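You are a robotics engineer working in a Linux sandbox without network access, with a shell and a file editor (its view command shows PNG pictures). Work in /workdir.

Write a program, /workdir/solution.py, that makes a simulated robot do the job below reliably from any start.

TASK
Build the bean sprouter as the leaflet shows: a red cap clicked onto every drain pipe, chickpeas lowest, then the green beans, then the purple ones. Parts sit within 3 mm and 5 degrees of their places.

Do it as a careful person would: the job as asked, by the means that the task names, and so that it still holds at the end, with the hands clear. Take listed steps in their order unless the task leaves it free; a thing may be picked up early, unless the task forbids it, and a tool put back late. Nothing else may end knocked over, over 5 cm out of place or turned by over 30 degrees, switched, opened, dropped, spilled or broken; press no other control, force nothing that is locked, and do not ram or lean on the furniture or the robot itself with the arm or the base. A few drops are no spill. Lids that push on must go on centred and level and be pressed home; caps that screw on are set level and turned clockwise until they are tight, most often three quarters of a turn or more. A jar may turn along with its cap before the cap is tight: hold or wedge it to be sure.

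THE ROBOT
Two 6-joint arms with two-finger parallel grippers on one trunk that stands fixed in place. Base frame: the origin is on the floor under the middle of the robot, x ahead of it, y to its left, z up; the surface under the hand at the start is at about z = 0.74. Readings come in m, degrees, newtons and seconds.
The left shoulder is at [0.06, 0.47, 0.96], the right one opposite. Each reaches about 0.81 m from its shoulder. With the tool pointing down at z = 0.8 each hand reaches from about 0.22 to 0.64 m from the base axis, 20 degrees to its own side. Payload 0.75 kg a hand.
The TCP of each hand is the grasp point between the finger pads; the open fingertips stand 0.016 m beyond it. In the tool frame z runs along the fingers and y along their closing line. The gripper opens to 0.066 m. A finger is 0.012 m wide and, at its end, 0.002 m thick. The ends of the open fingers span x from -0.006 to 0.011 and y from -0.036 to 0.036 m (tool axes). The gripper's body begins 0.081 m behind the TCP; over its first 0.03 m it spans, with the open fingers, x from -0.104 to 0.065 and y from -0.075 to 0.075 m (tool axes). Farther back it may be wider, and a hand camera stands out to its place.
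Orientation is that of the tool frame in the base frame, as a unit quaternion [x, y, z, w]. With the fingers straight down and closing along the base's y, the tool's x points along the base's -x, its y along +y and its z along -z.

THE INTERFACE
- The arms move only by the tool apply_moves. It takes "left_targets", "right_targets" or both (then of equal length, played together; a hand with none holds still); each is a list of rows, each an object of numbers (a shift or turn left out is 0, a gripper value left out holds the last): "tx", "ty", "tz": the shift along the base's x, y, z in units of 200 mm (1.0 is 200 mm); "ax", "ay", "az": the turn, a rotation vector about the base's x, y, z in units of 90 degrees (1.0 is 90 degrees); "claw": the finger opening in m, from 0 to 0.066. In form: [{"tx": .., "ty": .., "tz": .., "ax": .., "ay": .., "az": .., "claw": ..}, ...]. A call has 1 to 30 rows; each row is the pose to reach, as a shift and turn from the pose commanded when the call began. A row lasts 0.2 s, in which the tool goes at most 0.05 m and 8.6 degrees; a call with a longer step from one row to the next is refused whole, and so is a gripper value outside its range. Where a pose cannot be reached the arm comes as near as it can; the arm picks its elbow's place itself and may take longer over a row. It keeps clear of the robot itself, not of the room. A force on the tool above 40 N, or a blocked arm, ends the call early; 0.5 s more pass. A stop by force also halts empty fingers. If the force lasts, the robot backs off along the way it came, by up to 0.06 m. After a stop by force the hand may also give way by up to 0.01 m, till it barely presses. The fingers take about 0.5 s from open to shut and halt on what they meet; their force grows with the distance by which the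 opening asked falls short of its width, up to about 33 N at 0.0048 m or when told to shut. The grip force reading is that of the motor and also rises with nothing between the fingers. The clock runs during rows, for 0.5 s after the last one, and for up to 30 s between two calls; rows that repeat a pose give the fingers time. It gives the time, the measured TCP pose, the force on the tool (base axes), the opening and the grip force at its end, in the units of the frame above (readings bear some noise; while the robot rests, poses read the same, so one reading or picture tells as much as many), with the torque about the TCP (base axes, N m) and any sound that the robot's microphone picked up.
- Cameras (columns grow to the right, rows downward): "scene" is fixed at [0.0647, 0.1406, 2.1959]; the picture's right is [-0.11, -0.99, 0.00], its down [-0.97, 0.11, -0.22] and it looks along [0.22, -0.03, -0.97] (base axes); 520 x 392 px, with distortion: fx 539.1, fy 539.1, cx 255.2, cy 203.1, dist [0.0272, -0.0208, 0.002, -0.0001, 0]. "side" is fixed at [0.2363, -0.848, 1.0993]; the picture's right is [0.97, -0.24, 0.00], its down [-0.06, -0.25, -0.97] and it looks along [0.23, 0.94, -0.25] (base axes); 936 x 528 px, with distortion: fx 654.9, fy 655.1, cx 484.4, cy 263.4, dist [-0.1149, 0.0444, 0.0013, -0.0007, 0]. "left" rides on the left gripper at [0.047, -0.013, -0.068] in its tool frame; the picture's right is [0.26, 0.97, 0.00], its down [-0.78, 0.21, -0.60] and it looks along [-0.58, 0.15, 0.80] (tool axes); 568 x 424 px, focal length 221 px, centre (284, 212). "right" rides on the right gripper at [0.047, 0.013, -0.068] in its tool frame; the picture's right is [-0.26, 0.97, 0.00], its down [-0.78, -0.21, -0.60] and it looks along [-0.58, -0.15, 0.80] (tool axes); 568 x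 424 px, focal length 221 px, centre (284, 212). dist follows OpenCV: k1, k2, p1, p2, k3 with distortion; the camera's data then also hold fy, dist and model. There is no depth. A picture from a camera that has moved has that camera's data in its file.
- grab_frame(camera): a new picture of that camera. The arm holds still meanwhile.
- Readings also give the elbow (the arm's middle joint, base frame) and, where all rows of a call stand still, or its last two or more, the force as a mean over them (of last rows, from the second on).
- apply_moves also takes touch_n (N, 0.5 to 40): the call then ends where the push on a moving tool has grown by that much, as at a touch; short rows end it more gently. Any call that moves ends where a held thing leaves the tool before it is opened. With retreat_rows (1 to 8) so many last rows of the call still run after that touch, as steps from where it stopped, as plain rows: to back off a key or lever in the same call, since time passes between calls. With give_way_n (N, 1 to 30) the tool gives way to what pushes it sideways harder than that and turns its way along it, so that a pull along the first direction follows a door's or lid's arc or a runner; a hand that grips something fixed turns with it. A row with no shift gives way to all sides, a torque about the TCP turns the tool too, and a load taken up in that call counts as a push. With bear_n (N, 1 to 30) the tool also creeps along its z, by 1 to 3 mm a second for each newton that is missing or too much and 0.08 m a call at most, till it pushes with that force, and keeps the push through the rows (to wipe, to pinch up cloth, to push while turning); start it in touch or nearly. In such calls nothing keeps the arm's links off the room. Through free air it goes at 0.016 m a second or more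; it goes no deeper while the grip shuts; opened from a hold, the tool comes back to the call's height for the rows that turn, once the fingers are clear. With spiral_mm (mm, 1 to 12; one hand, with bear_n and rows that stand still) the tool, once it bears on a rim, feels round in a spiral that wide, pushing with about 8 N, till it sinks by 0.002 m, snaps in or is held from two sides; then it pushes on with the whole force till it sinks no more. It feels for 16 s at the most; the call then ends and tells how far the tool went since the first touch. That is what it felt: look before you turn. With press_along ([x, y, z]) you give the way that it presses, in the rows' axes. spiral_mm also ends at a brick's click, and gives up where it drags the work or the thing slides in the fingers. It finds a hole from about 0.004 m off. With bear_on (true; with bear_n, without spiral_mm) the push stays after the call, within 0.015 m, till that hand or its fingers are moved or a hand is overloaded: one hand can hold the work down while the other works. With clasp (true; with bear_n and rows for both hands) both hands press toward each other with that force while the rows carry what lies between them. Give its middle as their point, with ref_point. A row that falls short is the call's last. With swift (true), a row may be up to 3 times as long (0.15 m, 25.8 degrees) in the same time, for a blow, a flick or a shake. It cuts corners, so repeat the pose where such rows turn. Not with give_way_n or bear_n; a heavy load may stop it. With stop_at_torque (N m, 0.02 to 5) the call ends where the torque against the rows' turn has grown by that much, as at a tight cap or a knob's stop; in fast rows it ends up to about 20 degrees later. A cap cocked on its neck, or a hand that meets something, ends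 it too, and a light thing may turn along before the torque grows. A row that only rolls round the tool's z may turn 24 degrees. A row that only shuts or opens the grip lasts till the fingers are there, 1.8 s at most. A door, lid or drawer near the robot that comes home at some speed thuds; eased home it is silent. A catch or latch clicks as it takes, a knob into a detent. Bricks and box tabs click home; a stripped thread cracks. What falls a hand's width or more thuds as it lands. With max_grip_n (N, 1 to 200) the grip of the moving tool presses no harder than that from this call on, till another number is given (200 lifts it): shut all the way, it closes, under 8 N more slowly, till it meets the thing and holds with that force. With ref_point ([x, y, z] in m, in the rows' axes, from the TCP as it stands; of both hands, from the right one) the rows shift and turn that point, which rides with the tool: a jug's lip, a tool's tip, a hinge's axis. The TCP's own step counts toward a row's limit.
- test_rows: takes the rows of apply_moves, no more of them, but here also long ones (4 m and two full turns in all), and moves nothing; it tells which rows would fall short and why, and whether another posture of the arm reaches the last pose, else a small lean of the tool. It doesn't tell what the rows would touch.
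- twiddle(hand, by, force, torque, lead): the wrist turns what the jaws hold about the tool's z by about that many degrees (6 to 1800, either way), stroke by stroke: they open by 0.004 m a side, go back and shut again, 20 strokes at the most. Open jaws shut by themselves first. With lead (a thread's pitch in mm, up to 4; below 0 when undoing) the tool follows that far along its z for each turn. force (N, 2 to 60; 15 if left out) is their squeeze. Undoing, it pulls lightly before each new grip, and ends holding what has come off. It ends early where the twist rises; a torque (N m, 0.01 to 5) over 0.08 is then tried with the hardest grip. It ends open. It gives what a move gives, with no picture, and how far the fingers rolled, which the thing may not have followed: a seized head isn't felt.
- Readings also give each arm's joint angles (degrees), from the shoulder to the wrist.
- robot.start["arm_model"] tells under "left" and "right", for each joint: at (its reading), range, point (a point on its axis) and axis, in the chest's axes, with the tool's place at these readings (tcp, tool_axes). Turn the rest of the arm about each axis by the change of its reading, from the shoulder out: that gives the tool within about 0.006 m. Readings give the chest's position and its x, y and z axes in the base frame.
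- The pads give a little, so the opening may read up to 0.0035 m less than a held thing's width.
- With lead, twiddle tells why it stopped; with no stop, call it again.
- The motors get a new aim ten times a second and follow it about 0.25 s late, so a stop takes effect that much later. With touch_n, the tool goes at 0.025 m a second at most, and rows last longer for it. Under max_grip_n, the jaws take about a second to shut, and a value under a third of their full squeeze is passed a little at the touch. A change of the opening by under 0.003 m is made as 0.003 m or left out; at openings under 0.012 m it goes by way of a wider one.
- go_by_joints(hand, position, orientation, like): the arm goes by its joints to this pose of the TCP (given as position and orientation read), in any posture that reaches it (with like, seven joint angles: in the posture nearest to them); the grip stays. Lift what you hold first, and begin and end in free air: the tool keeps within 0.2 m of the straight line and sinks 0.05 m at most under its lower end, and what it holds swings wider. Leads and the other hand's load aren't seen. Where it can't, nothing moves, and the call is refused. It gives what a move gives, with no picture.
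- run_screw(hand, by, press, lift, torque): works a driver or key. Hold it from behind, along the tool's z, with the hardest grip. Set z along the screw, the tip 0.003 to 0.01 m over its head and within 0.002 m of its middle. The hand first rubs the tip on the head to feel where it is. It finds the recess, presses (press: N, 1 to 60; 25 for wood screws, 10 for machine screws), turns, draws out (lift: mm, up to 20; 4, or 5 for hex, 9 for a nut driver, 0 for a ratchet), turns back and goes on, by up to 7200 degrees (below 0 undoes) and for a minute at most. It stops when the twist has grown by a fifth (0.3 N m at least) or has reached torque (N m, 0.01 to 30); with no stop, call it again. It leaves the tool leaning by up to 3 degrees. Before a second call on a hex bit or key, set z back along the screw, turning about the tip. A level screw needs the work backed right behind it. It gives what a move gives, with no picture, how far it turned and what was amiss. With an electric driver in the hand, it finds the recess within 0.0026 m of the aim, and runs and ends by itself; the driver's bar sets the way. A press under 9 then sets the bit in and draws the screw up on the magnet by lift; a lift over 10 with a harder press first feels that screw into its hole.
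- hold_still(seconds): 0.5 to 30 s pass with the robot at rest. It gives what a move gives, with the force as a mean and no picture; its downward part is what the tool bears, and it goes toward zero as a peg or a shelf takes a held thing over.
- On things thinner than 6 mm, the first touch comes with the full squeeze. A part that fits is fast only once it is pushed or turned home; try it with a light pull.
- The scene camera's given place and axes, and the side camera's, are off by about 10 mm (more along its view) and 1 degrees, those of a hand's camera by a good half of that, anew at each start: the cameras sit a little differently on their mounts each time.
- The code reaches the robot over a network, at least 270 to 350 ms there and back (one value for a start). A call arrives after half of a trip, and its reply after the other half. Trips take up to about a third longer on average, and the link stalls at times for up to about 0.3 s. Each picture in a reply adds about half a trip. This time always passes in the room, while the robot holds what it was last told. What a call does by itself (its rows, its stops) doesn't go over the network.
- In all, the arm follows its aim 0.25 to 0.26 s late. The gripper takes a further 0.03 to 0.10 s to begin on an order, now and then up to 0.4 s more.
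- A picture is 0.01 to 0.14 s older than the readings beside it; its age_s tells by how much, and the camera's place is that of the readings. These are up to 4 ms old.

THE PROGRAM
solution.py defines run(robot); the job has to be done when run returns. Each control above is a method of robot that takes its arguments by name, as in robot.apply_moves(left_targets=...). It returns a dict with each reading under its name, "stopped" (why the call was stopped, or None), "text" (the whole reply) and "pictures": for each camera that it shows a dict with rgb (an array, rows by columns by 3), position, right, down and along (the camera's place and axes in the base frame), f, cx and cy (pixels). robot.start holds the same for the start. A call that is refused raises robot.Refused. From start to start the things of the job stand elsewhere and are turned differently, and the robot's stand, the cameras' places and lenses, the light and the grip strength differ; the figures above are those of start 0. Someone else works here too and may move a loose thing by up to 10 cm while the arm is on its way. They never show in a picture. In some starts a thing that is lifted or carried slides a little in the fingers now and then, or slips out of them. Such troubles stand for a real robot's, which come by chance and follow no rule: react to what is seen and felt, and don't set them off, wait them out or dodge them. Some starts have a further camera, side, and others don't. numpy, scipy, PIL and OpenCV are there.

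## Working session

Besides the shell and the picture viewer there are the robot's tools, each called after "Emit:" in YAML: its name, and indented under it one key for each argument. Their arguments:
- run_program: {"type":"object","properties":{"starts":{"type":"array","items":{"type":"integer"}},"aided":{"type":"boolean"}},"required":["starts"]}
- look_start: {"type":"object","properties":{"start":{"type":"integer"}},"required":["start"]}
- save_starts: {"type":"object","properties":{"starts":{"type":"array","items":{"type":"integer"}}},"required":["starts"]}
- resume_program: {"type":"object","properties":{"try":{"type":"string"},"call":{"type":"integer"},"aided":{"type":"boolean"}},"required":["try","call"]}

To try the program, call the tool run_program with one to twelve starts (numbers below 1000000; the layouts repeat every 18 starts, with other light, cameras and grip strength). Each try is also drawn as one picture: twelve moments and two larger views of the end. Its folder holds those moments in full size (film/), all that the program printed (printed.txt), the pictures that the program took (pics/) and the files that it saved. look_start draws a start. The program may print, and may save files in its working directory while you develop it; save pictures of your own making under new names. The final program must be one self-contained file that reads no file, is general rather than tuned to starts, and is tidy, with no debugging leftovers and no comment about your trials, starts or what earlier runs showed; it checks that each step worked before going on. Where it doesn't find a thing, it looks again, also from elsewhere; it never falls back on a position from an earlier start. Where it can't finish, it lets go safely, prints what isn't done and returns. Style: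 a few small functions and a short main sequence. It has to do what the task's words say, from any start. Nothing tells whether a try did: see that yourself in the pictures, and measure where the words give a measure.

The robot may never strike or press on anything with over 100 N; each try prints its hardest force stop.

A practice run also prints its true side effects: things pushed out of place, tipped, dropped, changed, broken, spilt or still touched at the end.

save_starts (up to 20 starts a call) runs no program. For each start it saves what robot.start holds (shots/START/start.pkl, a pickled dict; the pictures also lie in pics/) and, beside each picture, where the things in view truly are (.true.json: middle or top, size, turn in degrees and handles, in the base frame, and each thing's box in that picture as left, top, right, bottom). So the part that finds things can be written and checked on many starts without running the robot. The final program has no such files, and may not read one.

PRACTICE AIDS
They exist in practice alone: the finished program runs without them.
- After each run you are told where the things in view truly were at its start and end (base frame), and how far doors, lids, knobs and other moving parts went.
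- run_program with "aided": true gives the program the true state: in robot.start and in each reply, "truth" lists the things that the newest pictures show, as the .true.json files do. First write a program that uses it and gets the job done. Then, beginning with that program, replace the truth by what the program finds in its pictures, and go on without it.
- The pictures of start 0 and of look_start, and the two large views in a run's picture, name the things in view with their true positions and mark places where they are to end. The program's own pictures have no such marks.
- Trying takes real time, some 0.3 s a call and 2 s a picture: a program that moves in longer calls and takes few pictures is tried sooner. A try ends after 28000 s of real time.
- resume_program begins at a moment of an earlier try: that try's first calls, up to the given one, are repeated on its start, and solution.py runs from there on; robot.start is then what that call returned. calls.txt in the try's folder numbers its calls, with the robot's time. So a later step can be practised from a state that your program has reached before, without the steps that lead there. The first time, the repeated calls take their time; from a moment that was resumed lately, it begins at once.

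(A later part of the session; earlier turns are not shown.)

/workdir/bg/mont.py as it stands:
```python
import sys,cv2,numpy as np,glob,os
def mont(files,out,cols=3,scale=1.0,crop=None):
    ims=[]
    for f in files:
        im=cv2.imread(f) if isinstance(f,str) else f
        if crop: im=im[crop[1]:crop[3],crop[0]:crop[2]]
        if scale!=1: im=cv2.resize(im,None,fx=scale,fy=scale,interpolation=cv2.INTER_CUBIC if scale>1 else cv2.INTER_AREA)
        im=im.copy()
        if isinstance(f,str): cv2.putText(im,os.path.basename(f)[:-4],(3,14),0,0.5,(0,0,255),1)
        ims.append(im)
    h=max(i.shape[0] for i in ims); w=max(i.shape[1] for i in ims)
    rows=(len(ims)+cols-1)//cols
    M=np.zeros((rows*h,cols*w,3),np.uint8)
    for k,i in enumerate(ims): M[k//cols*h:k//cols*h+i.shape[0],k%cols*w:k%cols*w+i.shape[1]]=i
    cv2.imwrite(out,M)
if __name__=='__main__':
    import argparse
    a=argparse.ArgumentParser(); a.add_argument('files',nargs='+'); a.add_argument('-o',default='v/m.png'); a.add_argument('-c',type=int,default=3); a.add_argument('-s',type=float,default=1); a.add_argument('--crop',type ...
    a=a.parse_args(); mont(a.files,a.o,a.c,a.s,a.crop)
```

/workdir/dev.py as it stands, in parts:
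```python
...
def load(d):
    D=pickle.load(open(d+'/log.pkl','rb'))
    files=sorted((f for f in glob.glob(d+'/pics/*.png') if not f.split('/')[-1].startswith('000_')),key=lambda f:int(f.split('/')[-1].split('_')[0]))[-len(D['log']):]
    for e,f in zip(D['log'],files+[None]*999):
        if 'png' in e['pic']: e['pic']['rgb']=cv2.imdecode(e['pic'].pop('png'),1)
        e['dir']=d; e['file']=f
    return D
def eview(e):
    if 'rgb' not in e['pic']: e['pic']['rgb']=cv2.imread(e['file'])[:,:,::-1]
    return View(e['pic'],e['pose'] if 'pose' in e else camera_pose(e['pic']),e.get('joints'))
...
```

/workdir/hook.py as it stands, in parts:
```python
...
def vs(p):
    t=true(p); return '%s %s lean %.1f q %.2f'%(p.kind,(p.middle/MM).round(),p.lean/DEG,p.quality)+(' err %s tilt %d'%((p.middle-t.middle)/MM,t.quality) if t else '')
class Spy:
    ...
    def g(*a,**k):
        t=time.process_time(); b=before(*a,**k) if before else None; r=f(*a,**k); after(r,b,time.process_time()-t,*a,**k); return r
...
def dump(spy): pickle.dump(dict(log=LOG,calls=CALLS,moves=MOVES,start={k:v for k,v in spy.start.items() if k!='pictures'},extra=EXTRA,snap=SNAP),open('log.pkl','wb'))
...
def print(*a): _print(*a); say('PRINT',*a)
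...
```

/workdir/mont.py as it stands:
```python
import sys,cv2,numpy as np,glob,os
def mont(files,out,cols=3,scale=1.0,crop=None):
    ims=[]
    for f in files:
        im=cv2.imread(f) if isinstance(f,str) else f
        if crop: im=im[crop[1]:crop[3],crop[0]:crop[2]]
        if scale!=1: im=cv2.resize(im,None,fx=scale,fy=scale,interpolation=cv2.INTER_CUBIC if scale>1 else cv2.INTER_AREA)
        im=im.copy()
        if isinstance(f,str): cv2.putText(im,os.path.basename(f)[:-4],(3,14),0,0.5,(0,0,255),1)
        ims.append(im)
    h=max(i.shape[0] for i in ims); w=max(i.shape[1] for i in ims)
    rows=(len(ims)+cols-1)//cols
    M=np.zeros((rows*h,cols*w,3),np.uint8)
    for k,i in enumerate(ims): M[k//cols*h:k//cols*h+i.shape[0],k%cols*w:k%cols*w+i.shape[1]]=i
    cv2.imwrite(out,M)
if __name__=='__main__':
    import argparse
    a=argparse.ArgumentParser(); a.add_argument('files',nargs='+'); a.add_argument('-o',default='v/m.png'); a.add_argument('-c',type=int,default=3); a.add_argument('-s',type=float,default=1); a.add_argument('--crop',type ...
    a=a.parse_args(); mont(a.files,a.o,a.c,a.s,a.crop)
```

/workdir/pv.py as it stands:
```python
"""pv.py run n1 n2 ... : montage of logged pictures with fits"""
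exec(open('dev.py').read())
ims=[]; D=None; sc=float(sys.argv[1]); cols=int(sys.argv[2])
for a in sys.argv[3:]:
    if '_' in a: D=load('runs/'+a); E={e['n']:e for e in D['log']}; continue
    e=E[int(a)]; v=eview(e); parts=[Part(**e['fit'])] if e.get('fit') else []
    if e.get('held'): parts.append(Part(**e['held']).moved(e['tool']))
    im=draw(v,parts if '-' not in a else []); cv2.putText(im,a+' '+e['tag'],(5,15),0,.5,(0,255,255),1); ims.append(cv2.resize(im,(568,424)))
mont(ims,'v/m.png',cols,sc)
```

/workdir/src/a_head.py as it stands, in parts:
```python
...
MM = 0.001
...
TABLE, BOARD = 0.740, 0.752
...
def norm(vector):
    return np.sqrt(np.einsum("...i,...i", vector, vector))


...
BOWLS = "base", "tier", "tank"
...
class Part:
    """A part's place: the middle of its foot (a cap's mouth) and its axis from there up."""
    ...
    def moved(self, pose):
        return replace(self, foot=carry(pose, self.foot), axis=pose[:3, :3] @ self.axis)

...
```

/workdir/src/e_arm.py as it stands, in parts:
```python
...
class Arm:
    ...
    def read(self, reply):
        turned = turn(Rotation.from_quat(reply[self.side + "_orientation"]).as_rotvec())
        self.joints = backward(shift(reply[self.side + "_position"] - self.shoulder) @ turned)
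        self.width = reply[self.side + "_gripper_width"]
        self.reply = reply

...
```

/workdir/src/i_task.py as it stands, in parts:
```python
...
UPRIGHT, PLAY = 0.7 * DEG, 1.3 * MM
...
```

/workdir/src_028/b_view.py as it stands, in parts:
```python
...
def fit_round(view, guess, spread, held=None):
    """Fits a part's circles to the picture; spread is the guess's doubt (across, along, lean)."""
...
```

```bash
cd /workdir && cat src/e_arm.py src/f_plan.py
```

```text
# ---------------------------------------------------------------- the arms

UPPER, KINK, FOREARM, HAND = 0.30594, 11.31 * DEG, 0.3, 0.2
TIP, OPEN = 0.016, 0.066
LOWEST = np.array([-150, -98, 26, -170, 12, -170]) * DEG
HIGHEST = np.array([150, 66, 170, 170, 123, 170]) * DEG
STIFFNESS = np.array([5.5, 5.5, 5.5, 2.4, 2.4, 2.4]) / DEG


def forearm(heading, shoulder, elbow):
    """The wrist's pose from the shoulder, with x along the forearm."""
    return (spin(Z, heading) @ spin(Y, shoulder + KINK - np.pi / 2) @ shift(UPPER * X)
            @ spin(Y, elbow - KINK) @ shift(FOREARM * X))


def forward(joints):
    """Tool poses from the shoulder for joint angles."""
    heading, shoulder, elbow, roll, pitch, twist = np.moveaxis(joints, -1, 0)
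    return (forearm(heading, shoulder, elbow) @ spin(X, roll) @ spin(Y, pitch) @ spin(X, twist)
            @ spin(Y, np.pi / 2) @ shift(HAND * Z))


def backward(pose):
    """Joint angles for tool poses from the shoulder; out of reach, the elbow passes its limit."""
    x, y, z = np.moveaxis(origin(pose) - HAND * pose[..., :3, 2], -1, 0)
    bend = np.arccos(np.clip((x * x + y * y + z * z - UPPER ** 2 - FOREARM ** 2) / (2 * UPPER * FOREARM), -1, 0.98))
    shoulder = np.arctan2(np.hypot(x, y), z) - np.arctan2(FOREARM * np.sin(bend), UPPER + FOREARM * np.cos(bend))
    arm = np.arctan2(y, x), shoulder - KINK, bend + KINK
    m = np.swapaxes(forearm(*arm), -1, -2)[..., :3, :3] @ (pose @ spin(Y, -np.pi / 2))[..., :3, :3]
    return np.stack(arm + (np.arctan2(m[..., 1, 0], -m[..., 2, 0]), np.arccos(np.clip(m[..., 0, 0], -1, 1)),
                           np.arctan2(m[..., 0, 1], m[..., 0, 2])), -1)


def slack(joints):
    """How far the joints stay from their limits."""
    return np.minimum(joints - LOWEST, HIGHEST - joints).min(-1)


def softness(joints):
    """How far the joints sag below their commands, and how far friction holds them back."""
    load = 1.03 * np.sin(joints[..., 1:2] + KINK) + 0.85 * np.sin(joints[..., 1:2] + joints[..., 2:3])
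    load = load * np.eye(6)[1]
    return (load + [0, 0, 0.35, 0, 0, 0]) * DEG, (0.48 * load + [0.11, 0.48, 0.36, 0.1, 0.2, 0.15]) * DEG


def between(start, end, count):
    """Poses on the straight way from one to another."""
    share = np.arange(1, count + 1)[:, None] / count
    poses = turn(share * rotvec(end @ inv(start))) @ start
    poses[:, :3, 3] = origin(start) + share * (origin(end) - origin(start))
    return poses


class Arm:
    """One arm. Its `flaws` are the errors of its joints' zeros, camera mount and footing.
    `held` is the part in its fingers, in the tool's frame, and `source` is where that part was taken from."""

    def __init__(self, robot, side):
        self.robot, self.side = robot, side
        self.sign = 1 if side == "left" else -1
        self.shoulder = np.round(robot.start["chest position"], 3) + robot.start["arm_model"][side]["point"][1]
        self.home = backward(shift([-0.04, -0.27 * self.sign, 0.09]) @ spin(Z, -95 * DEG * self.sign) @ spin(Y, np.pi))
        self.flaws, self.lag, self.doubt = np.zeros(15), np.zeros(6), 0.03
        self.claw, self.held, self.source = OPEN, None, None
        self.parked = self.snapped = False
        self.read(robot.start)
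        self.aim = self.joints.copy()
        picture = robot.start["pictures"][side]
        self.mount = inv(shift(self.shoulder) @ forward(self.joints)) @ camera_pose(picture)
        self.views = [View(picture, self.camera(self.joints))] * 2

    def read(self, reply):
        turned = turn(Rotation.from_quat(reply[self.side + "_orientation"]).as_rotvec())
        self.joints = backward(shift(reply[self.side + "_position"] - self.shoulder) @ turned)
        self.width = reply[self.side + "_gripper_width"]
        self.reply = reply

    def tool(self, joints, flaws=None):
        flaws = self.flaws if flaws is None else flaws
        return shift(self.shoulder + flaws[12:]) @ forward(joints + flaws[:6])

    def lens(self, flaws):
        return shift(flaws[6:9]) @ self.mount @ turn(flaws[9:12])

    def camera(self, joints, flaws=None):
        return self.tool(joints, flaws) @ self.lens(self.flaws if flaws is None else flaws)

    def solve(self, pose):
        return backward(shift(-self.shoulder - self.flaws[12:]) @ pose) - self.flaws[:6]

    @property
    def pose(self):
        return self.tool(self.joints)

    def reach(self, points):
        """How far the points are from the shoulder, seen from above."""
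        return norm((points - self.shoulder)[..., :2])

    def look(self):
        """A new picture; it is also kept to know what the open or the holding fingers cover."""
        picture = self.robot.grab_frame(camera=self.side)["pictures"][self.side]
        view = View(picture, self.camera(self.joints), self.joints)
        if self.held or self.claw == OPEN:
            self.views[bool(self.held)] = view
        return view

    def play(self, aims, **options):
        """Commands the joint angles one after the other; tells whether nothing stopped the arm."""
        rows = []
        for start, end in zip(np.r_[[self.aim], aims], aims):
            poses = forward(np.linspace(start, end, 11))
            steps = inv(poses[:-1]) @ poses[1:]
            stride = 0.025 if self.held else 0.045
            count = int(10 * max(norm(origin(steps)).max() / stride, norm(rotvec(steps)).max() / (8 * DEG))) + 1
            rows.extend(np.linspace(start, end, count + 1)[1:])
        self.parked = False
        for batch in np.array_split(rows, len(rows) // 22 + 1):
            start, poses = forward(self.aim), forward(batch)
            moves = np.c_[(origin(poses) - origin(start)) / 0.2, rotvec(poses @ inv(start)) / (90 * DEG)]
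            targets = [dict(zip(("tx", "ty", "tz", "ax", "ay", "az"), move), claw=float(self.claw))
                       for move in moves.tolist()]
            self.read(self.robot.apply_moves(**{self.side + "_targets": targets}, **options))
            self.snapped |= "snap" in str(self.reply.get("heard"))
            self.aim = self.joints.copy() if self.reply["stopped"] else batch[-1]
            if self.reply["stopped"]:
                return False
        return True

    def follow(self, path, learn=True):
        """Goes along a path of joint angles, leading each joint by what its friction holds back."""
        sag, friction = softness(path)
        way = np.clip(np.diff(np.r_[[self.joints], path], axis=0) * max(len(path), 4) / (0.2 * DEG), -1, 1)
        aims = path - sag - self.lag
        led = aims + way * friction
        if not self.play(np.r_[led, [led[-1], led[-1], aims[-1]]]):
            raise Failed(f"the {self.side} arm was stopped: {self.reply['stopped']}")
        if learn:
            self.lag = self.lag + 0.5 * (self.joints - path[-1]) * (abs(way[-1]) == 1)

    def slide(self, goal, step=0.012, learn=True):
        """Goes straight to a pose."""
        way = inv(self.pose) @ goal
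        count = int(max(norm(origin(way)) / step, norm(rotvec(way)) / (5 * DEG))) + 1
        path = self.solve(between(self.pose, goal, count))
        if slack(path).min() < min(slack(self.joints), 0) - 3 * DEG:
            raise Failed("the way is out of reach")
        self.follow(path, learn)

    def settle(self, goal, within):
        """Corrects the tool's pose until it rests near the goal; its height matters less."""
        for _ in range(5):
            miss = norm((origin(self.pose) - origin(goal)) * [1, 1, 0.6]), norm(rotvec(inv(goal) @ self.pose)) * 0.06
            if max(miss) < within:
                return
            self.slide(goal)

    def nestle(self, goal, wobble, turns=5):
        """Goes slowly to a pose while the wrist circles, in the end ever more narrowly."""
        share = np.linspace(0, 1, 8 * turns + 1)[1:, None]
        path = self.joints + np.minimum(share / 0.7, 1) * (self.solve(goal) - self.joints)
        width = wobble * np.minimum(share * 10, 2 - 2 * share).clip(0, 1)
        path[:, 3:5] += width * np.sin(2 * np.pi * turns * share + [0, 1.6])
        self.follow(path, learn=False)

    def short_of(self, spot):
        """The sideways shift that would bring the held part to a spot."""
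        return (spot - carry(self.pose, self.held.foot)) * [1, 1, 0]

    def swung(self, spot):
        """The pose in which the wrist alone, having the least friction, has brought the held part to a spot."""
        steps = 1e-6 * np.eye(6)[3:5]
        moves = (self.tool(self.joints + steps) - self.pose)[:, :2] @ np.r_[self.held.foot, 1]
        return self.tool(self.joints + self.short_of(spot)[:2] @ inv(moves) @ steps)

    def press(self, goal, forces):
        """Pushes straight down at a pose with one force after the other, until there is a click."""
        joints = self.solve(goal)
        levers = (forward(joints + 1e-6 * np.eye(6)) - forward(joints))[:, 2, 3] / 1e-6
        sag, friction = softness(joints)
        for force in forces:
            if self.snapped:
                return
            lead = -levers * force / STIFFNESS - np.clip(levers / 0.05, -1, 1) * friction
            self.play(joints - sag - self.lag + np.outer([0.3, 0.5, 0.7, 0.85, 1, 1, 1, 0.5, 0], lead))

    def grip(self, opening):
        self.claw = opening
        self.play(np.array([self.aim] * 4))

    def park(self):
        """Swings the empty hand back over the robot, out of the scene camera's view."""
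        pose = forward(self.home)
        like = np.insert(self.home * [-self.sign, 1, 1, -self.sign, 1, -self.sign], 2, 0) / DEG
        self.read(self.robot.go_by_joints(
            hand=self.side, position=(self.shoulder + origin(pose)).tolist(),
            orientation=Rotation.from_matrix(pose[:3, :3]).as_quat().tolist(), like=like.tolist()))
        self.aim, self.lag, self.parked = self.home, np.zeros(6), True


# ---------------------------------------------------------------- planning

LEAFLET, TRUNK = 0.67, (0.175, 0.84)
CLUTTER = BOARD + 0.044
LIFT = 0.06
WORST = 7.0
PEGS = np.array([[-0.145, 0.08, 0], [-0.145, -0.08, 0]])


def block(counts, near, far):
    """Points that fill a block between two rectangles (z, x0, x1, y0, y1), in mm."""
    u, v, w = (share.ravel() for share in np.meshgrid(*(np.linspace(0, 1, n) for n in counts)))
    z, x0, x1, y0, y1 = (np.array(near) + w[:, None] * np.subtract(far, near)).T
    return np.c_[x0 + u * (x1 - x0), y0 + v * (y1 - y0), z] * MM


FINGER = np.r_[block((3, 2, 10), (16, -6, 6, 0, 2), (-42, -27, 27, 0, 26)),
               block((3, 2, 2), (-57, -27, 27, 0, 30), (-72, -27, 27, 0, 30))]
BODY = np.r_[block((4, 8, 2), (-72, -22, 22, -75, 75), (-98, -33, 33, -75, 75)),
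             block((2, 4, 2), (-70, 45, 65, -30, 30), (-95, 45, 65, -30, 30)),
             block((5, 3, 2), (-95, -105, -35, -22, 22), (-138, -112, -35, -22, 22)),
             block((3, 3, 4), (-125, -40, 40, -40, 40), (-235, -40, 40, -40, 40))]


def hand_points(opening, held=None):
    """The hand and what it holds as points in the tool frame, each with the room it needs."""
    finger = FINGER + opening / 2 * Y
    points = np.r_[finger, finger * [1, -1, 1], BODY]
    room = np.interp(-points[:, 2], [-TIP, 0.07], [1 * MM, 8 * MM])
    if held:
        rim = held.outline(16)[0].reshape(-1, 3)
        return np.r_[points, rim], np.r_[room, np.full(len(rim), 5 * MM)]
    return points, room


def outside(board, points):
    """How far the points lie outside a board's outline, seen from above."""
    return (abs(carry(inv(board), points)[..., :2]) - BOARD_HALF).max(-1)


class Bench:
    """The arms, and what is known to stand on the table: boards, loose parts and the stack.
    The base stands at `anchor`, and the play between the bowls lets the stack's top be off by `sway`.
    Within a step, `snags` are where fingertips did not get to, and `visited` is whether a part went over the stack."""

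    def __init__(self, robot):
        self.robot, self.arms = robot, [Arm(robot, "left"), Arm(robot, "right")]
        self.scene_flaws = np.zeros(6)
        self.boards, self.loose, self.stack = [], [], []
        self.anchor, self.sway = np.zeros((2, 3))
        self.snags, self.visited = [], False

    @property
    def pegs(self):
        return np.concatenate([carry(board, PEGS) for board in self.boards]) * [1, 1, 0] + (BOARD + 4 * MM) * Z

    @property
    def middle(self):
        """The point between the boards."""
        return origin(np.mean(self.boards, 0))

    @property
    def front(self):
        """Where the boards begin; the table's edge is not much nearer."""
        return self.middle[0] - BOARD_HALF[0]

    @property
    def bowl(self):
        """The uppermost bowl of the stack."""
        return [part for part in self.stack if part.kind in BOWLS][-1]

    def nearest(self, part):
        return min(self.arms, key=lambda arm: arm.reach(part.foot))

    def on_stack(self, part):
        return norm((part.foot - self.bowl.foot)[:2]) < 0.06

    def over_boards(self, points):
        return np.min([outside(board, points) for board in self.boards], 0)

    def level(self, points):
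        return np.where(self.over_boards(points) < 0, BOARD, TABLE)

    def levels(self, point):
        """The levels on which a small thing at the point may rest."""
        if self.stack and norm((point - self.bowl.foot)[:2]) < 52 * MM:
            return self.bowl.foot[2] + np.array([4, 11]) * MM
        return [TABLE, BOARD] if abs(self.over_boards(point)) < 15 * MM else [self.level(point)]

    def likely(self, points):
        """How likely the job's things are at the points: on or between the boards, or not far off."""
        away = np.minimum(self.over_boards(points), outside(shift(self.middle), points)).clip(0)
        return np.exp(-(away / 0.15) ** 2 - ((points[..., 0] - self.middle[0]).clip(0) / 0.23) ** 12)

    def behind_stack(self, view, points, room=0.03):
        """Whether the stack covers the points in a picture, or comes within some room of them."""
        covered = [norm((points - view.on_level(view.project(part.top), BOARD))[..., :2]) for part in self.stack]
        return np.min(covered + [norm(points) + 1], 0) < SHAPES["base"].radius * MM + room

    def gaps(self, points, skip=None, floor=TABLE):
        """The points' distances from the furniture (the first four rows) and from the parts near them."""
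        x, y, z = np.moveaxis(points, -1, 0)
        gaps = [z - floor, np.maximum(self.over_boards(points), z - BOARD),
                LEAFLET + (z - TABLE) / 2 - x, np.maximum(x - TRUNK[0], z - TRUNK[1])]
        for part in self.loose + self.stack:
            near = (z < part.top[2] + 0.06) & (abs(x - part.foot[0]) < 0.11) & (abs(y - part.foot[1]) < 0.11)
            if part is not skip and near.any():
                gaps.append(np.full_like(z, 0.1))
                gaps[-1][near] = part.distance(points[near])
        return np.array(gaps)

    def crowding(self, poses, hand, skip=None, floor=TABLE):
        """A cost for the hand coming close to things at each pose, endless where it touches."""
        points = carry(poses, hand[0])
        gaps = (self.gaps(points, skip, floor) - hand[1]).min(-1)
        tips = points[:, hand[0][:, 2] > 0]
        pegs = norm(tips[:, :, None] - self.pegs).min((1, 2)) - 9 * MM
        edges = np.where(tips[..., 2] < BOARD, self.over_boards(tips), 1).min(1) - 6 * MM
        near = np.exp(-np.r_[gaps[2:].clip(0), [1.5 * pegs, edges.clip(-6 * MM)]] / (6 * MM)).sum(0)
        near += sum(1.5 * (norm(tips - snag).min(1) < 4 * MM) for snag in self.snags)
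        return np.where(gaps.min(0) > 0, near, np.inf)


def strain(arm, poses, lift=LIFT):
    """A cost for the arm nearing its joints' limits at the poses or above them, endless beyond the limits."""
    room = np.minimum(slack(arm.solve(poses)), slack(arm.solve(shift(lift * Z) @ poses)))
    return np.where(room > 0, np.exp(-abs(room) / (8 * DEG)), np.inf)


def choose(arm, bench, poses, costs, hand, skip=None, floor=TABLE, limit=WORST):
    """The least cost and its pose among those that the arm reaches from above, touching nothing."""
    lowest = (poses[:, 2, :3] @ hand[0].T - hand[1]).min(1) + poses[:, 2, 3]
    costs = costs + strain(arm, poses, LIFT * (floor == TABLE)) + 0.05 * norm(arm.solve(poses) - arm.joints)
    costs[lowest < np.maximum(floor, bench.level(origin(poses)))] = np.inf
    order, best = np.argsort(costs), (np.inf, None)
    for batch in np.array_split(order, len(order) // 20 + 1)[:60]:
        if costs[batch[0]] >= limit:
            break
        totals = costs[batch] + bench.crowding(poses[batch], hand, skip, floor)
        if totals.min() < limit:
            limit, _ = best = totals.min(), poses[batch[totals.argmin()]]
    return best


def swing_over(arm, bench, goal):
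    """Swings the hand to the joint angles, as high over the things as the way needs."""
    points, room = hand_points(arm.claw, arm.held)
    ends = arm.tool(np.array([arm.joints, goal]))
    for rise in np.arange(0, 0.3, 0.02):
        high = shift(np.outer(ends[:, 2, 3].min() + rise - ends[:, 2, 3], Z).clip(0)) @ ends
        high = arm.solve(high).clip(LOWEST, HIGHEST)
        gaps = bench.gaps(carry(arm.tool(np.linspace(*high, 30)), points), floor=CLUTTER) - room
        if np.delete(gaps, 2, 0).min() > arm.doubt:
            break
    path = np.r_[np.linspace(arm.joints, high[0], 3)[1:], np.linspace(high[1], goal, 3)]
    path = path[abs(np.diff(np.r_[[arm.joints], path], axis=0)).max(1) > 1e-6]
    if len(path):
        arm.follow(path)


def put_away(arm, bench):
    """Opens the hand and takes it up and out of the way."""
    if not arm.parked:
        arm.claw = OPEN
        swing_over(arm, bench, arm.home)
        arm.park()


def travel(arm, bench, goal):
    """Takes the hand to a pose while the other arm is out of the way."""
    if goal is None:
        raise Failed(f"the {arm.side} arm has no way to get there")
    for other in bench.arms:
        if other is not arm:
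            put_away(other, bench)
    swing_over(arm, bench, arm.solve(goal))


def downward(tilts):
    """Turns of the tool: fingers down, then tilted about their closing line."""
    return spin(Y, np.pi - np.array(tilts) * DEG)


LOOKS = product(ring(24), downward([-20, 0, 15, 30]))


def viewpoint(arm, bench, part, turns, costs, distance=0.16):
    """A pose with one of the given turns from which the hand's camera sees the part well."""
    view, lens = arm.views[bool(arm.held)], arm.lens(arm.flaws)
    across = flat_grid((-0.9, -0.7), (0.91, 0.3), 0.15).reshape(-1, 3)
    spots = carry(lens, np.concatenate([unit(across + Z) * distance * more for more in (1, 1.25, 1.6)]))
    far = np.repeat([0, 0.3, 0.8], len(across)) + 0.3 * np.tile(norm(across + 0.3 * Y), 3)
    poses = product(shift(part.middle), turns, shift(-spots))
    costs = np.add.outer(costs, far).ravel()
    fine = slack(arm.solve(poses)) > 0
    poses, costs = poses[fine], costs[fine]
    if not len(poses):
        return None
    rim = part.outline(12)[0][:2].reshape(-1, 3)
    rim = part.middle + (rim - part.middle) * (1 + 10 / part.shape.radius)
    local = carry(inv(poses), rim)
    seen = view.sees(view.pixels(carry(inv(lens), local)))
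    if arm.held:
        seen &= ~arm.held.hides(local, origin(lens))
    eyes = origin(poses @ lens)
    for other in bench.loose + bench.stack:
        if other is not part and norm(other.foot - part.foot) < 0.15:
            seen &= ~other.hides(part.top[None], eyes[:, None])
    slant = angle(eyes - part.middle, Z)
    costs = costs + 4 * (1 - seen.mean(1)) + (slant / (50 * DEG)) ** 4
    points, room = hand_points(arm.claw, arm.held)
    return choose(arm, bench, poses, costs, (points, room + arm.doubt), floor=CLUTTER)[1]
```

```bash
cd /workdir && export OMP_NUM_THREADS=1 OPENBLAS_NUM_THREADS=1 && python3 pv.py 1 3 029_start115 159 161 163 029_start127 156 158 242 && cat > t57.py <<'E'
exec(open('dev.py').read())
for run in ('029_start115','029_start127'):
    D=load('runs/'+run)
    for e in D['log']:
        if 'sight_stack' in e['tag'] and e.get('guess') and not e['ok']:
            v=eview(e); g=Part(**e['guess']); TRUTH[0]=e['truth']
            f=fit_round(v,g,(4*MM,2*MM+25*MM*UPRIGHT,UPRIGHT))
            b=Part('base',np.r_[g.foot[:2],TABLE],Z); fb=fit_round(v,b,(4*MM,2*MM+25*MM*UPRIGHT,UPRIGHT))
            print(run,e['n'],e['within'],vs(f),'|',vs(fb))
E
python3 t57.py
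```

```text
029_start115 159 0.004 tier [327.  35. 801.] lean 0.1 q 0.40 err [ 0.2 -3.6 -0.3] tilt 0 | base [328.  36. 762.] lean 0.0 q 0.60 err [ 1.1 -3.5 -0.1] tilt 0
029_start115 161 0.004 tier [328.  37. 802.] lean 0.6 q 0.40 err [ 1.4 -2.2  0.5] tilt 0 | base [329.  37. 762.] lean 0.3 q 0.56 err [ 1.9 -1.9  0.4] tilt 0
029_start115 165 0.004 tier [328.  37. 802.] lean 0.3 q 0.43 err [ 1.2 -2.2  0.7] tilt 0 | base [329.  37. 763.] lean 0.4 q 0.62 err [ 2.  -2.1  0.9] tilt 0
029_start115 167 0.004 tier [329.  37. 802.] lean 0.4 q 0.43 err [ 1.7 -1.8  0.9] tilt 0 | base [329.  37. 762.] lean 0.5 q 0.60 err [ 1.7 -2.1  0.1] tilt 0
029_start115 176 0.004 tier [328.  37. 802.] lean 0.2 q 0.43 err [ 1.4 -2.3  0.7] tilt 0 | base [329.  37. 763.] lean 0.5 q 0.61 err [ 2.3 -2.1  0.7] tilt 0
029_start115 178 0.004 tier [328.  36. 802.] lean 0.5 q 0.44 err [ 1.4 -2.7  1.2] tilt 0 | base [329.  36. 762.] lean 0.6 q 0.64 err [ 1.9 -2.7  0.4] tilt 0
029_start115 180 0.11 tier [327.  36. 801.] lean 0.2 q 0.44 err [ 0.2 -3.   0.3] tilt 0 | base [328.  36. 762.] lean 0.1 q 0.52 err [ 0.9 -2.8  0.3] tilt 0
029_start115 184 0.004 tier [328.  36. 802.] lean 0.2 q 0.42 err [ 1.2 -2.6  0.6] tilt 0 | base [329.  36. 762.] lean 0.4 q 0.59 err [ 1.9 -2.6  0.4] tilt 0
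029_start115 186 0.004 tier [328.  36. 801.] lean 0.2 q 0.44 err [ 0.5 -2.9 -0.2] tilt 0 | base [328.  36. 762.] lean 0.2 q 0.56 err [ 1.1 -2.9 -0.4] tilt 0
029_start115 203 0.004 tier [328.  36. 801.] lean 0.6 q 0.41 err [ 1.4 -2.6  0.4] tilt 0 | base [329.  37. 762.] lean 0.4 q 0.60 err [ 1.9 -2.2  0.3] tilt 0
029_start127 156 0.004 tier [330.  50. 803.] lean 0.4 q 0.43 err [-1.2  2.4  1.8] tilt 0 | base [330.  50. 764.] lean 0.1 q 0.62 err [-0.7  2.9  2.1] tilt 0
029_start127 158 0.004 tier [331.  49. 802.] lean 1.6 q 0.43 err [-0.4  1.   0.9] tilt 0 | base [331.  49. 764.] lean 0.2 q 0.56 err [-0.1  2.5  2.5] tilt 0
029_start127 160 0.11 tier [329.  52. 802.] lean 0.4 q 0.36 err [-1.6  3.7  1.2] tilt 0 | base [330.  51. 764.] lean 0.1 q 0.53 err [-1.   3.8  1.7] tilt 0
029_start127 162 0.11 tier [331.  49. 800.] lean 1.1 q 0.40 err [ 0.3  1.3 -1.1] tilt 0 | base [331.  49. 764.] lean 0.2 q 0.55 err [-0.1  2.4  2.2] tilt 0
029_start127 164 0.004 tier [330.  51. 803.] lean 0.3 q 0.38 err [-1.2  2.8  2.1] tilt 0 | base [330.  51. 764.] lean 0.1 q 0.58 err [-0.8  3.5  2. ] tilt 0
029_start127 166 0.004 tier [331.  49. 798.] lean 0.6 q 0.43 err [ 0.2  1.1 -3.3] tilt 0 | base [331.  49. 764.] lean 0.3 q 0.53 err [0.4 2.3 2.2] tilt 0
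029_start127 181 0.004 tier [330.  48. 803.] lean 0.3 q 0.37 err [-1.3  0.3  1.9] tilt 0 | base [330.  48. 761.] lean 0.3 q 0.56 err [-0.6  1.1 -0.9] tilt 0
029_start127 236 0.004 tier [329.  50. 803.] lean 0.5 q 0.41 err [-0.9  2.1  2.3] tilt 0 | base [330.  50. 765.] lean 0.1 q 0.62 err [-1.   3.   2.5] tilt 0
029_start127 238 0.004 tier [330.  49. 802.] lean 1.6 q 0.40 err [0.3 0.8 1.3] tilt 0 | base [331.  49. 764.] lean 0.3 q 0.55 err [-0.2  2.4  2.5] tilt 0
029_start127 240 0.11 tier [329.  50. 802.] lean 0.4 q 0.32 err [-1.2  2.2  0.8] tilt 0 | base [330.  51. 764.] lean 0.2 q 0.51 err [-1.1  3.7  1.6] tilt 0
029_start127 244 0.004 tier [329.  50. 803.] lean 0.4 q 0.39 err [-1.1  2.1  2.4] tilt 0 | base [330.  50. 765.] lean 0.1 q 0.63 err [-1.2  3.2  2.6] tilt 0
029_start127 246 0.004 tier [330.  49. 802.] lean 1.5 q 0.35 err [0.4 0.8 0.6] tilt 0 | base [331.  49. 764.] lean 0.3 q 0.51 err [-0.1  2.2  2.3] tilt 0
```

View /workdir/v/m.png

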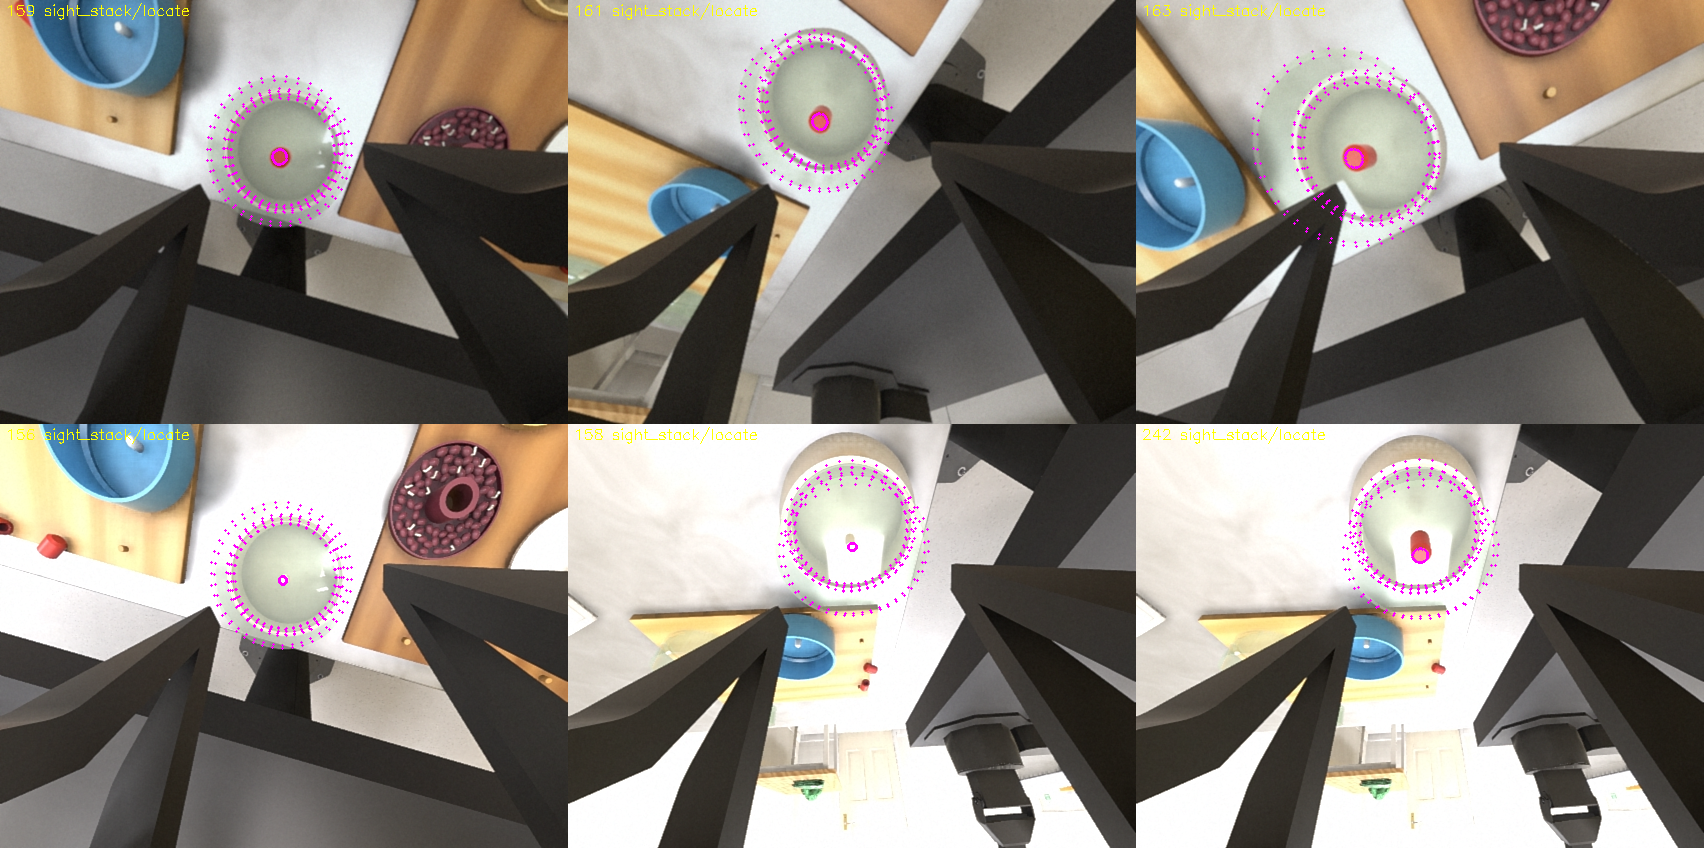

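```bash
cd /workdir && export OMP_NUM_THREADS=1 OPENBLAS_NUM_THREADS=1 && cat > t58.py <<'E'
exec(open('dev.py').read())
import collections
R=[]
for run in sorted(glob.glob('runs/02[59]_start*')):
    D=pickle.load(open(run+'/log.pkl','rb')); Q=collections.defaultdict(list)
    for e in D['log']:
        if e.get('fit') and e['fit']['kind'] in BOWLS:
            f=e['fit']; lvl=int(round((f['foot'][2]-.741)/.038)) if ('stack' in e['tag'] or 'line' in e['tag'] or (e.get('below') and norm((f['foot']-e['below']['foot'])[:2])<.02)) else ('L'+f['kind'][:2])
            Q[lvl].append(f['quality'] if e.get('ok',True) else 0)
    print(run[5:],' '.join('%s:%.2f/%.2f(%d)'%(k,min([q for q in Q[k] if q]or[0]),np.median(Q[k]),sum(q<.45 for q in Q[k])) for k in sorted(Q,key=str)))
E
python3 t58.py
cat > t59.py <<'E'
exec(open('dev.py').read())
for run in sorted(glob.glob('runs/02[2-9]_start*')):
    try: L=[l for l in open(run+'/trace.txt') if 'adjust cpu' in l]
    except: continue
    if L:
        import re
        a=re.findall(r'array\(\[([^]]*)\]',L[-1]); a=[np.array(eval('['+x+']')) for x in a]
        print(run[5:],'rms',a[1],a[3] if len(a)>3 else '','flaws %.1f %.1f'%(abs(a[0]).max(),abs(a[2]).max() if len(a)>2 else 0))
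E
python3 t59.py
```

```text
025_start90 0:0.53/0.61(0) 1:0.50/0.55(1) 2:0.52/0.57(0) 3:0.47/0.60(1) 4:0.62/0.65(1) Lba:0.63/0.67(0) Lta:0.70/0.74(0) Lti:0.62/0.68(0)
025_start91 0:0.58/0.64(0) 1:0.41/0.54(2) 2:0.50/0.57(0) 3:0.55/0.65(1) 4:0.67/0.73(1) Lba:0.63/0.67(0) Lta:0.66/0.67(0) Lti:0.53/0.57(1)
025_start92 0:0.61/0.67(0) 1:0.51/0.59(0) 2:0.48/0.55(0) 3:0.53/0.61(1) 4:0.66/0.67(1) Lba:0.63/0.68(0) Lta:0.72/0.73(0) Lti:0.61/0.65(0)
025_start93 0:0.61/0.67(0) 1:0.47/0.56(0) 2:0.55/0.60(0) 3:0.59/0.62(1) 4:0.66/0.67(1) Lba:0.68/0.74(0) Lta:0.71/0.72(0) Lti:0.62/0.64(1)
025_start94 0:0.63/0.69(0) 1:0.47/0.55(0) 2:0.51/0.58(0) 3:0.53/0.57(1) 4:0.66/0.67(1) Lba:0.64/0.70(0) Lta:0.68/0.68(0) Lti:0.52/0.53(4)
025_start95 0:0.57/0.62(0) 1:0.46/0.56(0) 2:0.50/0.56(0) 3:0.55/0.56(1) 4:0.61/0.68(1) Lba:0.62/0.67(0) Lta:0.71/0.73(0) Lti:0.56/0.61(0)
025_start96 0:0.54/0.65(0) 1:0.45/0.48(3) 2:0.48/0.51(0) 3:0.50/0.54(1) 4:0.61/0.63(1) Lba:0.65/0.70(0) Lta:0.63/0.66(0) Lti:0.51/0.60(0)
025_start97 0:0.61/0.65(0) 1:0.51/0.55(0) 2:0.49/0.59(0) 3:0.48/0.61(1) 4:0.72/0.73(1) Lba:0.57/0.67(0) Lta:0.73/0.73(0) Lti:0.58/0.63(0)
025_start98 0:0.55/0.58(0) 1:0.46/0.49(0) 2:0.46/0.49(0) 3:0.54/0.62(1) 4:0.63/0.64(1) Lba:0.63/0.67(0) Lta:0.66/0.67(0) Lti:0.54/0.00(8)
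025_start99 0:0.60/0.64(0) 1:0.46/0.54(1) 2:0.54/0.56(0) 3:0.52/0.59(1) 4:0.66/0.66(0) Lba:0.65/0.68(0) Lta:0.69/0.69(0) Lti:0.59/0.64(2)
029_start112 0:0.59/0.62(0) 1:0.47/0.51(1) 2:0.46/0.55(0) 3:0.52/0.56(1) 4:0.56/0.61(1) Lba:0.63/0.66(0) Lta:0.67/0.68(0) Lti:0.58/0.61(0)
029_start113 0:0.57/0.63(0) 1:0.47/0.54(0) 2:0.47/0.55(0) 3:0.52/0.56(1) 4:0.62/0.68(1) Lba:0.66/0.68(0) Lta:0.67/0.71(0) Lti:0.59/0.61(0)
029_start114 0:0.62/0.63(0) 1:0.46/0.54(0) 2:0.48/0.51(2) 3:0.54/0.57(1) 4:0.65/0.69(1) Lba:0.65/0.73(0) Lta:0.65/0.69(0) Lti:0.59/0.63(1)
029_start115 0:0.63/0.66(0) 1:0.43/0.44(11) 2:0.39/0.54(1) 3:0.42/0.56(2) 4:0.53/0.62(1) Lba:0.49/0.67(0) Lta:0.71/0.74(0) Lti:0.58/0.62(0)
029_start116 0:0.62/0.65(0) 1:0.53/0.59(0) 2:0.54/0.60(0) 3:0.56/0.61(1) 4:0.72/0.74(1) Lba:0.66/0.70(0) Lta:0.73/0.74(0) Lti:0.62/0.66(0)
029_start117 0:0.63/0.69(0) 1:0.53/0.57(0) 2:0.52/0.59(0) 3:0.51/0.59(1) 4:0.67/0.72(1) Lba:0.72/0.74(0) Lta:0.74/0.76(0) Lti:0.63/0.68(0)
029_start124 0:0.61/0.65(0) 1:0.45/0.55(0) 2:0.41/0.54(2) 3:0.56/0.59(1) 4:0.66/0.67(1) Lba:0.64/0.66(0) Lta:0.67/0.69(0) Lti:0.56/0.60(0)
029_start126 0:0.55/0.65(0) 1:0.48/0.56(0) 2:0.53/0.56(0) 3:0.53/0.57(1) 4:0.61/0.65(1) Lba:0.63/0.71(0) Lta:0.65/0.66(0) Lti:0.50/0.58(0)
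029_start127 0:0.56/0.57(0) 1:0.32/0.32(16) 2:0.45/0.49(1) 3:0.47/0.55(1) 4:0.63/0.64(1) Lba:0.48/0.52(1) Lta:0.64/0.67(0) Lti:0.48/0.55(0)
029_start128 0:0.60/0.62(0) 1:0.46/0.46(19) Lba:0.59/0.60(2) Lti:0.64/0.65(0)
022_start68 rms [0.3 0.3 0.5 0.5 0.3] [0.5 0.3 0.2 0.5 0.3] flaws 1.6 1.1
022_start75 rms [0.3 0.3 0.4 0.5 0.4] [0.5 0.3 0.4 0.3 0.3] flaws 0.8 1.0
022_start77 rms [0.3 0.7 0.6 0.3 0.6] [0.5 0.5 0.2 0.4 0.3] flaws 0.7 1.2
022_start78 rms [0.2 0.3 0.7 0.4 0.2] [0.5 0.7 1.2 0.7 0.8] flaws 1.7 1.1
022_start80 rms [0.4 0.5 0.5 0.7 0.4] [0.4 0.4 0.4 0.3 0.4] flaws 0.7 2.2
022_start82 rms [0.4 0.6 0.5 0.4 0.3] [0.2 0.4 0.4 0.4 0.2] flaws 0.8 1.5
022_start84 rms [0.2 0.3 0.4 0.3 0.3] [0.2 0.3 0.2 0.5 0.3] flaws 1.8 0.7
022_start85 rms [0.2 0.3 0.4 0.4 0.4] [0.3 0.4 0.3 0.3 0.3] flaws 1.3 1.4
022_start86 rms [0.4 0.3 0.6 0.4 0.4] [0.5 0.5 0.7 0.6 0.4] flaws 1.2 1.1
022_start87 rms [0.6 0.4 0.3 0.4 0.2] [0.5 0.5 0.3 0.3 0.2] flaws 1.6 0.9
022_start88 rms [0.2 0.3 0.4 0.3 0.3] [0.4 0.5 0.3 0.4 0.2] flaws 0.5 0.9
022_start89 rms [12.9 10.5  0.3  0.6  0.3] [0.7 0.6 0.6 0.5 0.4] flaws 2.2 3.1
025_start90 rms [0.4 0.4 0.7 0.7 0.3] [0.3 0.3 0.4 0.6 0.4] flaws 1.4 2.3
025_start91 rms [0.4 0.6 0.5 0.6 0.4] [0.6 0.3 0.6 0.6 0.4] flaws 0.9 1.5
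025_start92 rms [0.4 0.4 0.7 1.4 0.4] [0.2 0.4 0.3 0.2 0.4] flaws 1.7 1.2
025_start93 rms [0.4 0.4 0.4 0.6 0.5] [0.4 0.2 0.4 0.3 0.3] flaws 1.3 1.0
025_start94 rms [0.2 0.4 0.6 0.4 0.2] [0.3 0.5 0.2 0.2 0.4] flaws 1.6 1.5
025_start95 rms [4.9 6.6 1.5 0.5 7.1] [0.4 0.6 1.  0.9 0.5] flaws 0.7 1.6
025_start96 rms [0.4 0.2 0.5 0.4 0.5] [0.6 0.7 1.2 0.7 0.8] flaws 1.8 1.2
025_start97 rms [0.4 0.4 0.5 0.9 0.6] [0.3 0.4 0.3 0.2 0.3] flaws 1.3 1.2
025_start98 rms [0.4 0.4 0.5 0.6 0.4] [0.5 0.5 0.7 0.3 0.3] flaws 0.7 0.9
025_start99 rms [0.5 0.4 1.2 0.5 0.3] [0.7 0.9 1.5 0.5 1.1] flaws 1.9 1.3
029_start112 rms [0.5 0.5 0.5 0.6 0.5] [0.3 0.3 0.4 0.3 0.3] flaws 1.2 2.1
029_start113 rms [0.3 0.3 0.5 0.3 0.3] [0.2 0.6 0.3 0.4 0.3] flaws 1.3 1.3
029_start114 rms [0.4 0.3 0.4 0.4 0.3] [0.2 0.4 0.6 0.5 0.4] flaws 1.6 1.0
029_start115 rms [0.4 0.2 0.3 0.6 0.5] [0.3 0.6 0.4 0.2 0.3] flaws 1.1 1.1
029_start116 rms [0.4 0.6 0.4 0.6 0.5] [0.3 0.5 0.5 0.3 0.4] flaws 0.9 0.9
029_start117 rms [0.4 0.3 0.4 0.4 0.3] [0.2 0.5 0.7 0.4 0.3] flaws 1.9 1.3
029_start124 rms [0.3 0.3 0.4 0.4 0.3] [0.4 0.5 0.3 0.3 0.3] flaws 1.0 1.4
029_start126 rms [0.4 0.5 0.6 0.7 0.3] [0.5 0.5 1.  0.6 0.5] flaws 1.5 0.9
029_start127 rms [0.3 0.5 0.6 0.4 0.3] [0.5 0.6 0.7 0.7 0.6] flaws 1.4 1.1
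029_start128 rms [0.7 1.  1.1 0.7 0.3] [11.4  6.4  1.8  0.8  1.3] flaws 2.4 5.0
```

```bash
cd /workdir && export OMP_NUM_THREADS=1 OPENBLAS_NUM_THREADS=1 && cat > t60.py <<'E'
exec(open('dev.py').read())
rng=np.random.default_rng(int(sys.argv[1])); R=[]
for run in sorted(glob.glob('runs/029_start*')+glob.glob('runs/025_start*'))[int(sys.argv[1])::2]:
    if '128' in run: continue
    D=load(run)
    E=[e for e in D['log'] if ('sight_stack' in e['tag'] or 'line_up' in e['tag']) and e.get('fit') and e['fit']['kind']=='tier' and e['fit']['quality']>.3]
    for e in E[::2]:
        v=eview(e); g=Part(**e['fit']); held=Part(**e['held']).moved(e['tool']) if e.get('held') else None
        d=rng.choice([6,10,15,25,40,70]); a=rng.uniform(0,7); gg=replace(g,foot=g.foot+d*MM*np.array([np.cos(a),np.sin(a),0]),axis=Z)
        f=fit_round(v,gg,(2.5*MM,1.5*MM,UPRIGHT),held) if held else fit_round(v,gg,(4*MM,2*MM+25*MM*UPRIGHT,UPRIGHT))
        R.append((held is not None,round((g.foot[2]-.741)/.038),d,norm((f.top-g.top)[:2])/MM,f.quality,g.quality))
pickle.dump(R,open('v/r%s.pkl'%sys.argv[1],'wb'))
E
(python3 t60.py 0 & python3 t60.py 1; wait); python3 - <<'E'
import pickle,numpy as np
R=np.array(pickle.load(open('/workdir/v/r0.pkl','rb'))+pickle.load(open('/workdir/v/r1.pkl','rb')),float)
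np.set_printoptions(precision=2,suppress=True,linewidth=200)
for h in (0,1):
  for l in (1,2,3):
    S=R[(R[:,0]==h)&(R[:,1]==l)]; bad=S[S[:,3]>2.5]
    print(h,l,len(S),'false',len(bad),'top q',np.sort(bad[:,4])[::-1][:8],'err',bad[np.argsort(-bad[:,4])[:8],3].round(),'true q min',np.sort(S[:,5])[:4])
E
```

```text
Traceback (most recent call last):
  File "/workdir/t60.py", line 10, in <module>
    f=fit_round(v,gg,(2.5*MM,1.5*MM,UPRIGHT),held) if held else fit_round(v,gg,(4*MM,2*MM+25*MM*UPRIGHT,UPRIGHT))
      ~~~~~~~~~^^^^^^^^^^^^^^^^^^^^^^^^^^^^^^^^^^^
  File "/workdir/hook.py", line 40, in g
    t=time.process_time(); b=before(*a,**k) if before else None; r=f(*a,**k); after(r,b,time.process_time()-t,*a,**k); return r
                                                                   ~^^^^^^^^
  File "/workdir/src/b_view.py", line 148, in fit_round
    if not fit.search():
           ~~~~~~~~~~^^
  File "/workdir/src/b_view.py", line 119, in search
    pixels, normals, slopes, shown = self.linearised()
                                     ~~~~~~~~~~~~~~~^^
  File "/workdir/src/b_view.py", line 102, in linearised
    shown &= ~self.held.hides(points, view.eye)
              ~~~~~~~~~~~~~~~^^^^^^^^^^^^^^^^^^
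  File "/workdir/src/a_head.py", line 183, in hides
    for r0, r1, z0, z1 in () if self.shape.clear else self.shape.solids:
                                ^^^^^^^^^^
  File "/workdir/src/a_head.py", line 142, in shape
    shape = SHAPES[self.kind]
            ~~~~~~^^^^^^^^^^^
KeyError: 'green beans'
Traceback (most recent call last):
  File "<stdin>", line 2, in <module>
FileNotFoundError: [Errno 2] No such file or directory: '/workdir/v/r1.pkl'
```

```bash
cd /workdir && export OMP_NUM_THREADS=1 OPENBLAS_NUM_THREADS=1 && grep -oh "DONE [a-z ]* real" runs/025_start90/trace.txt | sort -u; sed -i "2i SHAPES.update({'chickpeas':SHAPES['chickpea sieve'],'green beans':SHAPES['green sieve'],'purple beans':SHAPES['purple sieve']})" t60.py
(python3 t60.py 0 & python3 t60.py 1; wait); python3 - <<'E'
import pickle,numpy as np
R=np.array(pickle.load(open('/workdir/v/r0.pkl','rb'))+pickle.load(open('/workdir/v/r1.pkl','rb')),float)
np.set_printoptions(precision=2,suppress=True,linewidth=200)
for h in (0,1):
  for l in (1,2,3):
    S=R[(R[:,0]==h)&(R[:,1]==l)]; bad=S[S[:,3]>2.5]
    print(h,l,len(S),'false',len(bad),'top q',np.sort(bad[:,4])[::-1][:8],'err',bad[np.argsort(-bad[:,4])[:8],3].round(),'true q min',np.sort(S[:,5])[:4])
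E
```

```text
DONE base real
DONE cap real
DONE chickpeas real
DONE green beans real
DONE lid real
DONE purple beans real
DONE tank real
DONE tier real
0 1 55 false 31 top q [0.4  0.32 0.32 0.31 0.3  0.3  0.28 0.28] err [29. 24. 11. 26. 71. 26. 71. 72.] true q min [0.45 0.45 0.45 0.46]
0 2 45 false 29 top q [0.4  0.36 0.36 0.35 0.35 0.34 0.34 0.32] err [31. 21. 34. 21. 19. 16. 27. 17.] true q min [0.46 0.48 0.48 0.48]
0 3 45 false 25 top q [0.36 0.35 0.35 0.35 0.34 0.33 0.33 0.33] err [23. 17. 16. 17. 19. 39. 27. 25.] true q min [0.5  0.52 0.52 0.54]
1 1 12 false 9 top q [0.37 0.34 0.3  0.27 0.27 0.27 0.24 0.21] err [ 5. 14.  5. 24. 28. 13. 37. 72.] true q min [0.35 0.42 0.43 0.45]
1 2 15 false 13 top q [0.49 0.42 0.35 0.34 0.33 0.32 0.32 0.32] err [29.  9.  3. 40. 10. 24. 12. 37.] true q min [0.39 0.51 0.52 0.53]
1 3 9 false 6 top q [0.41 0.3  0.28 0.26 0.25 0.24] err [10. 13. 66.  9. 40. 71.] true q min [0.42 0.48 0.51 0.54]
```

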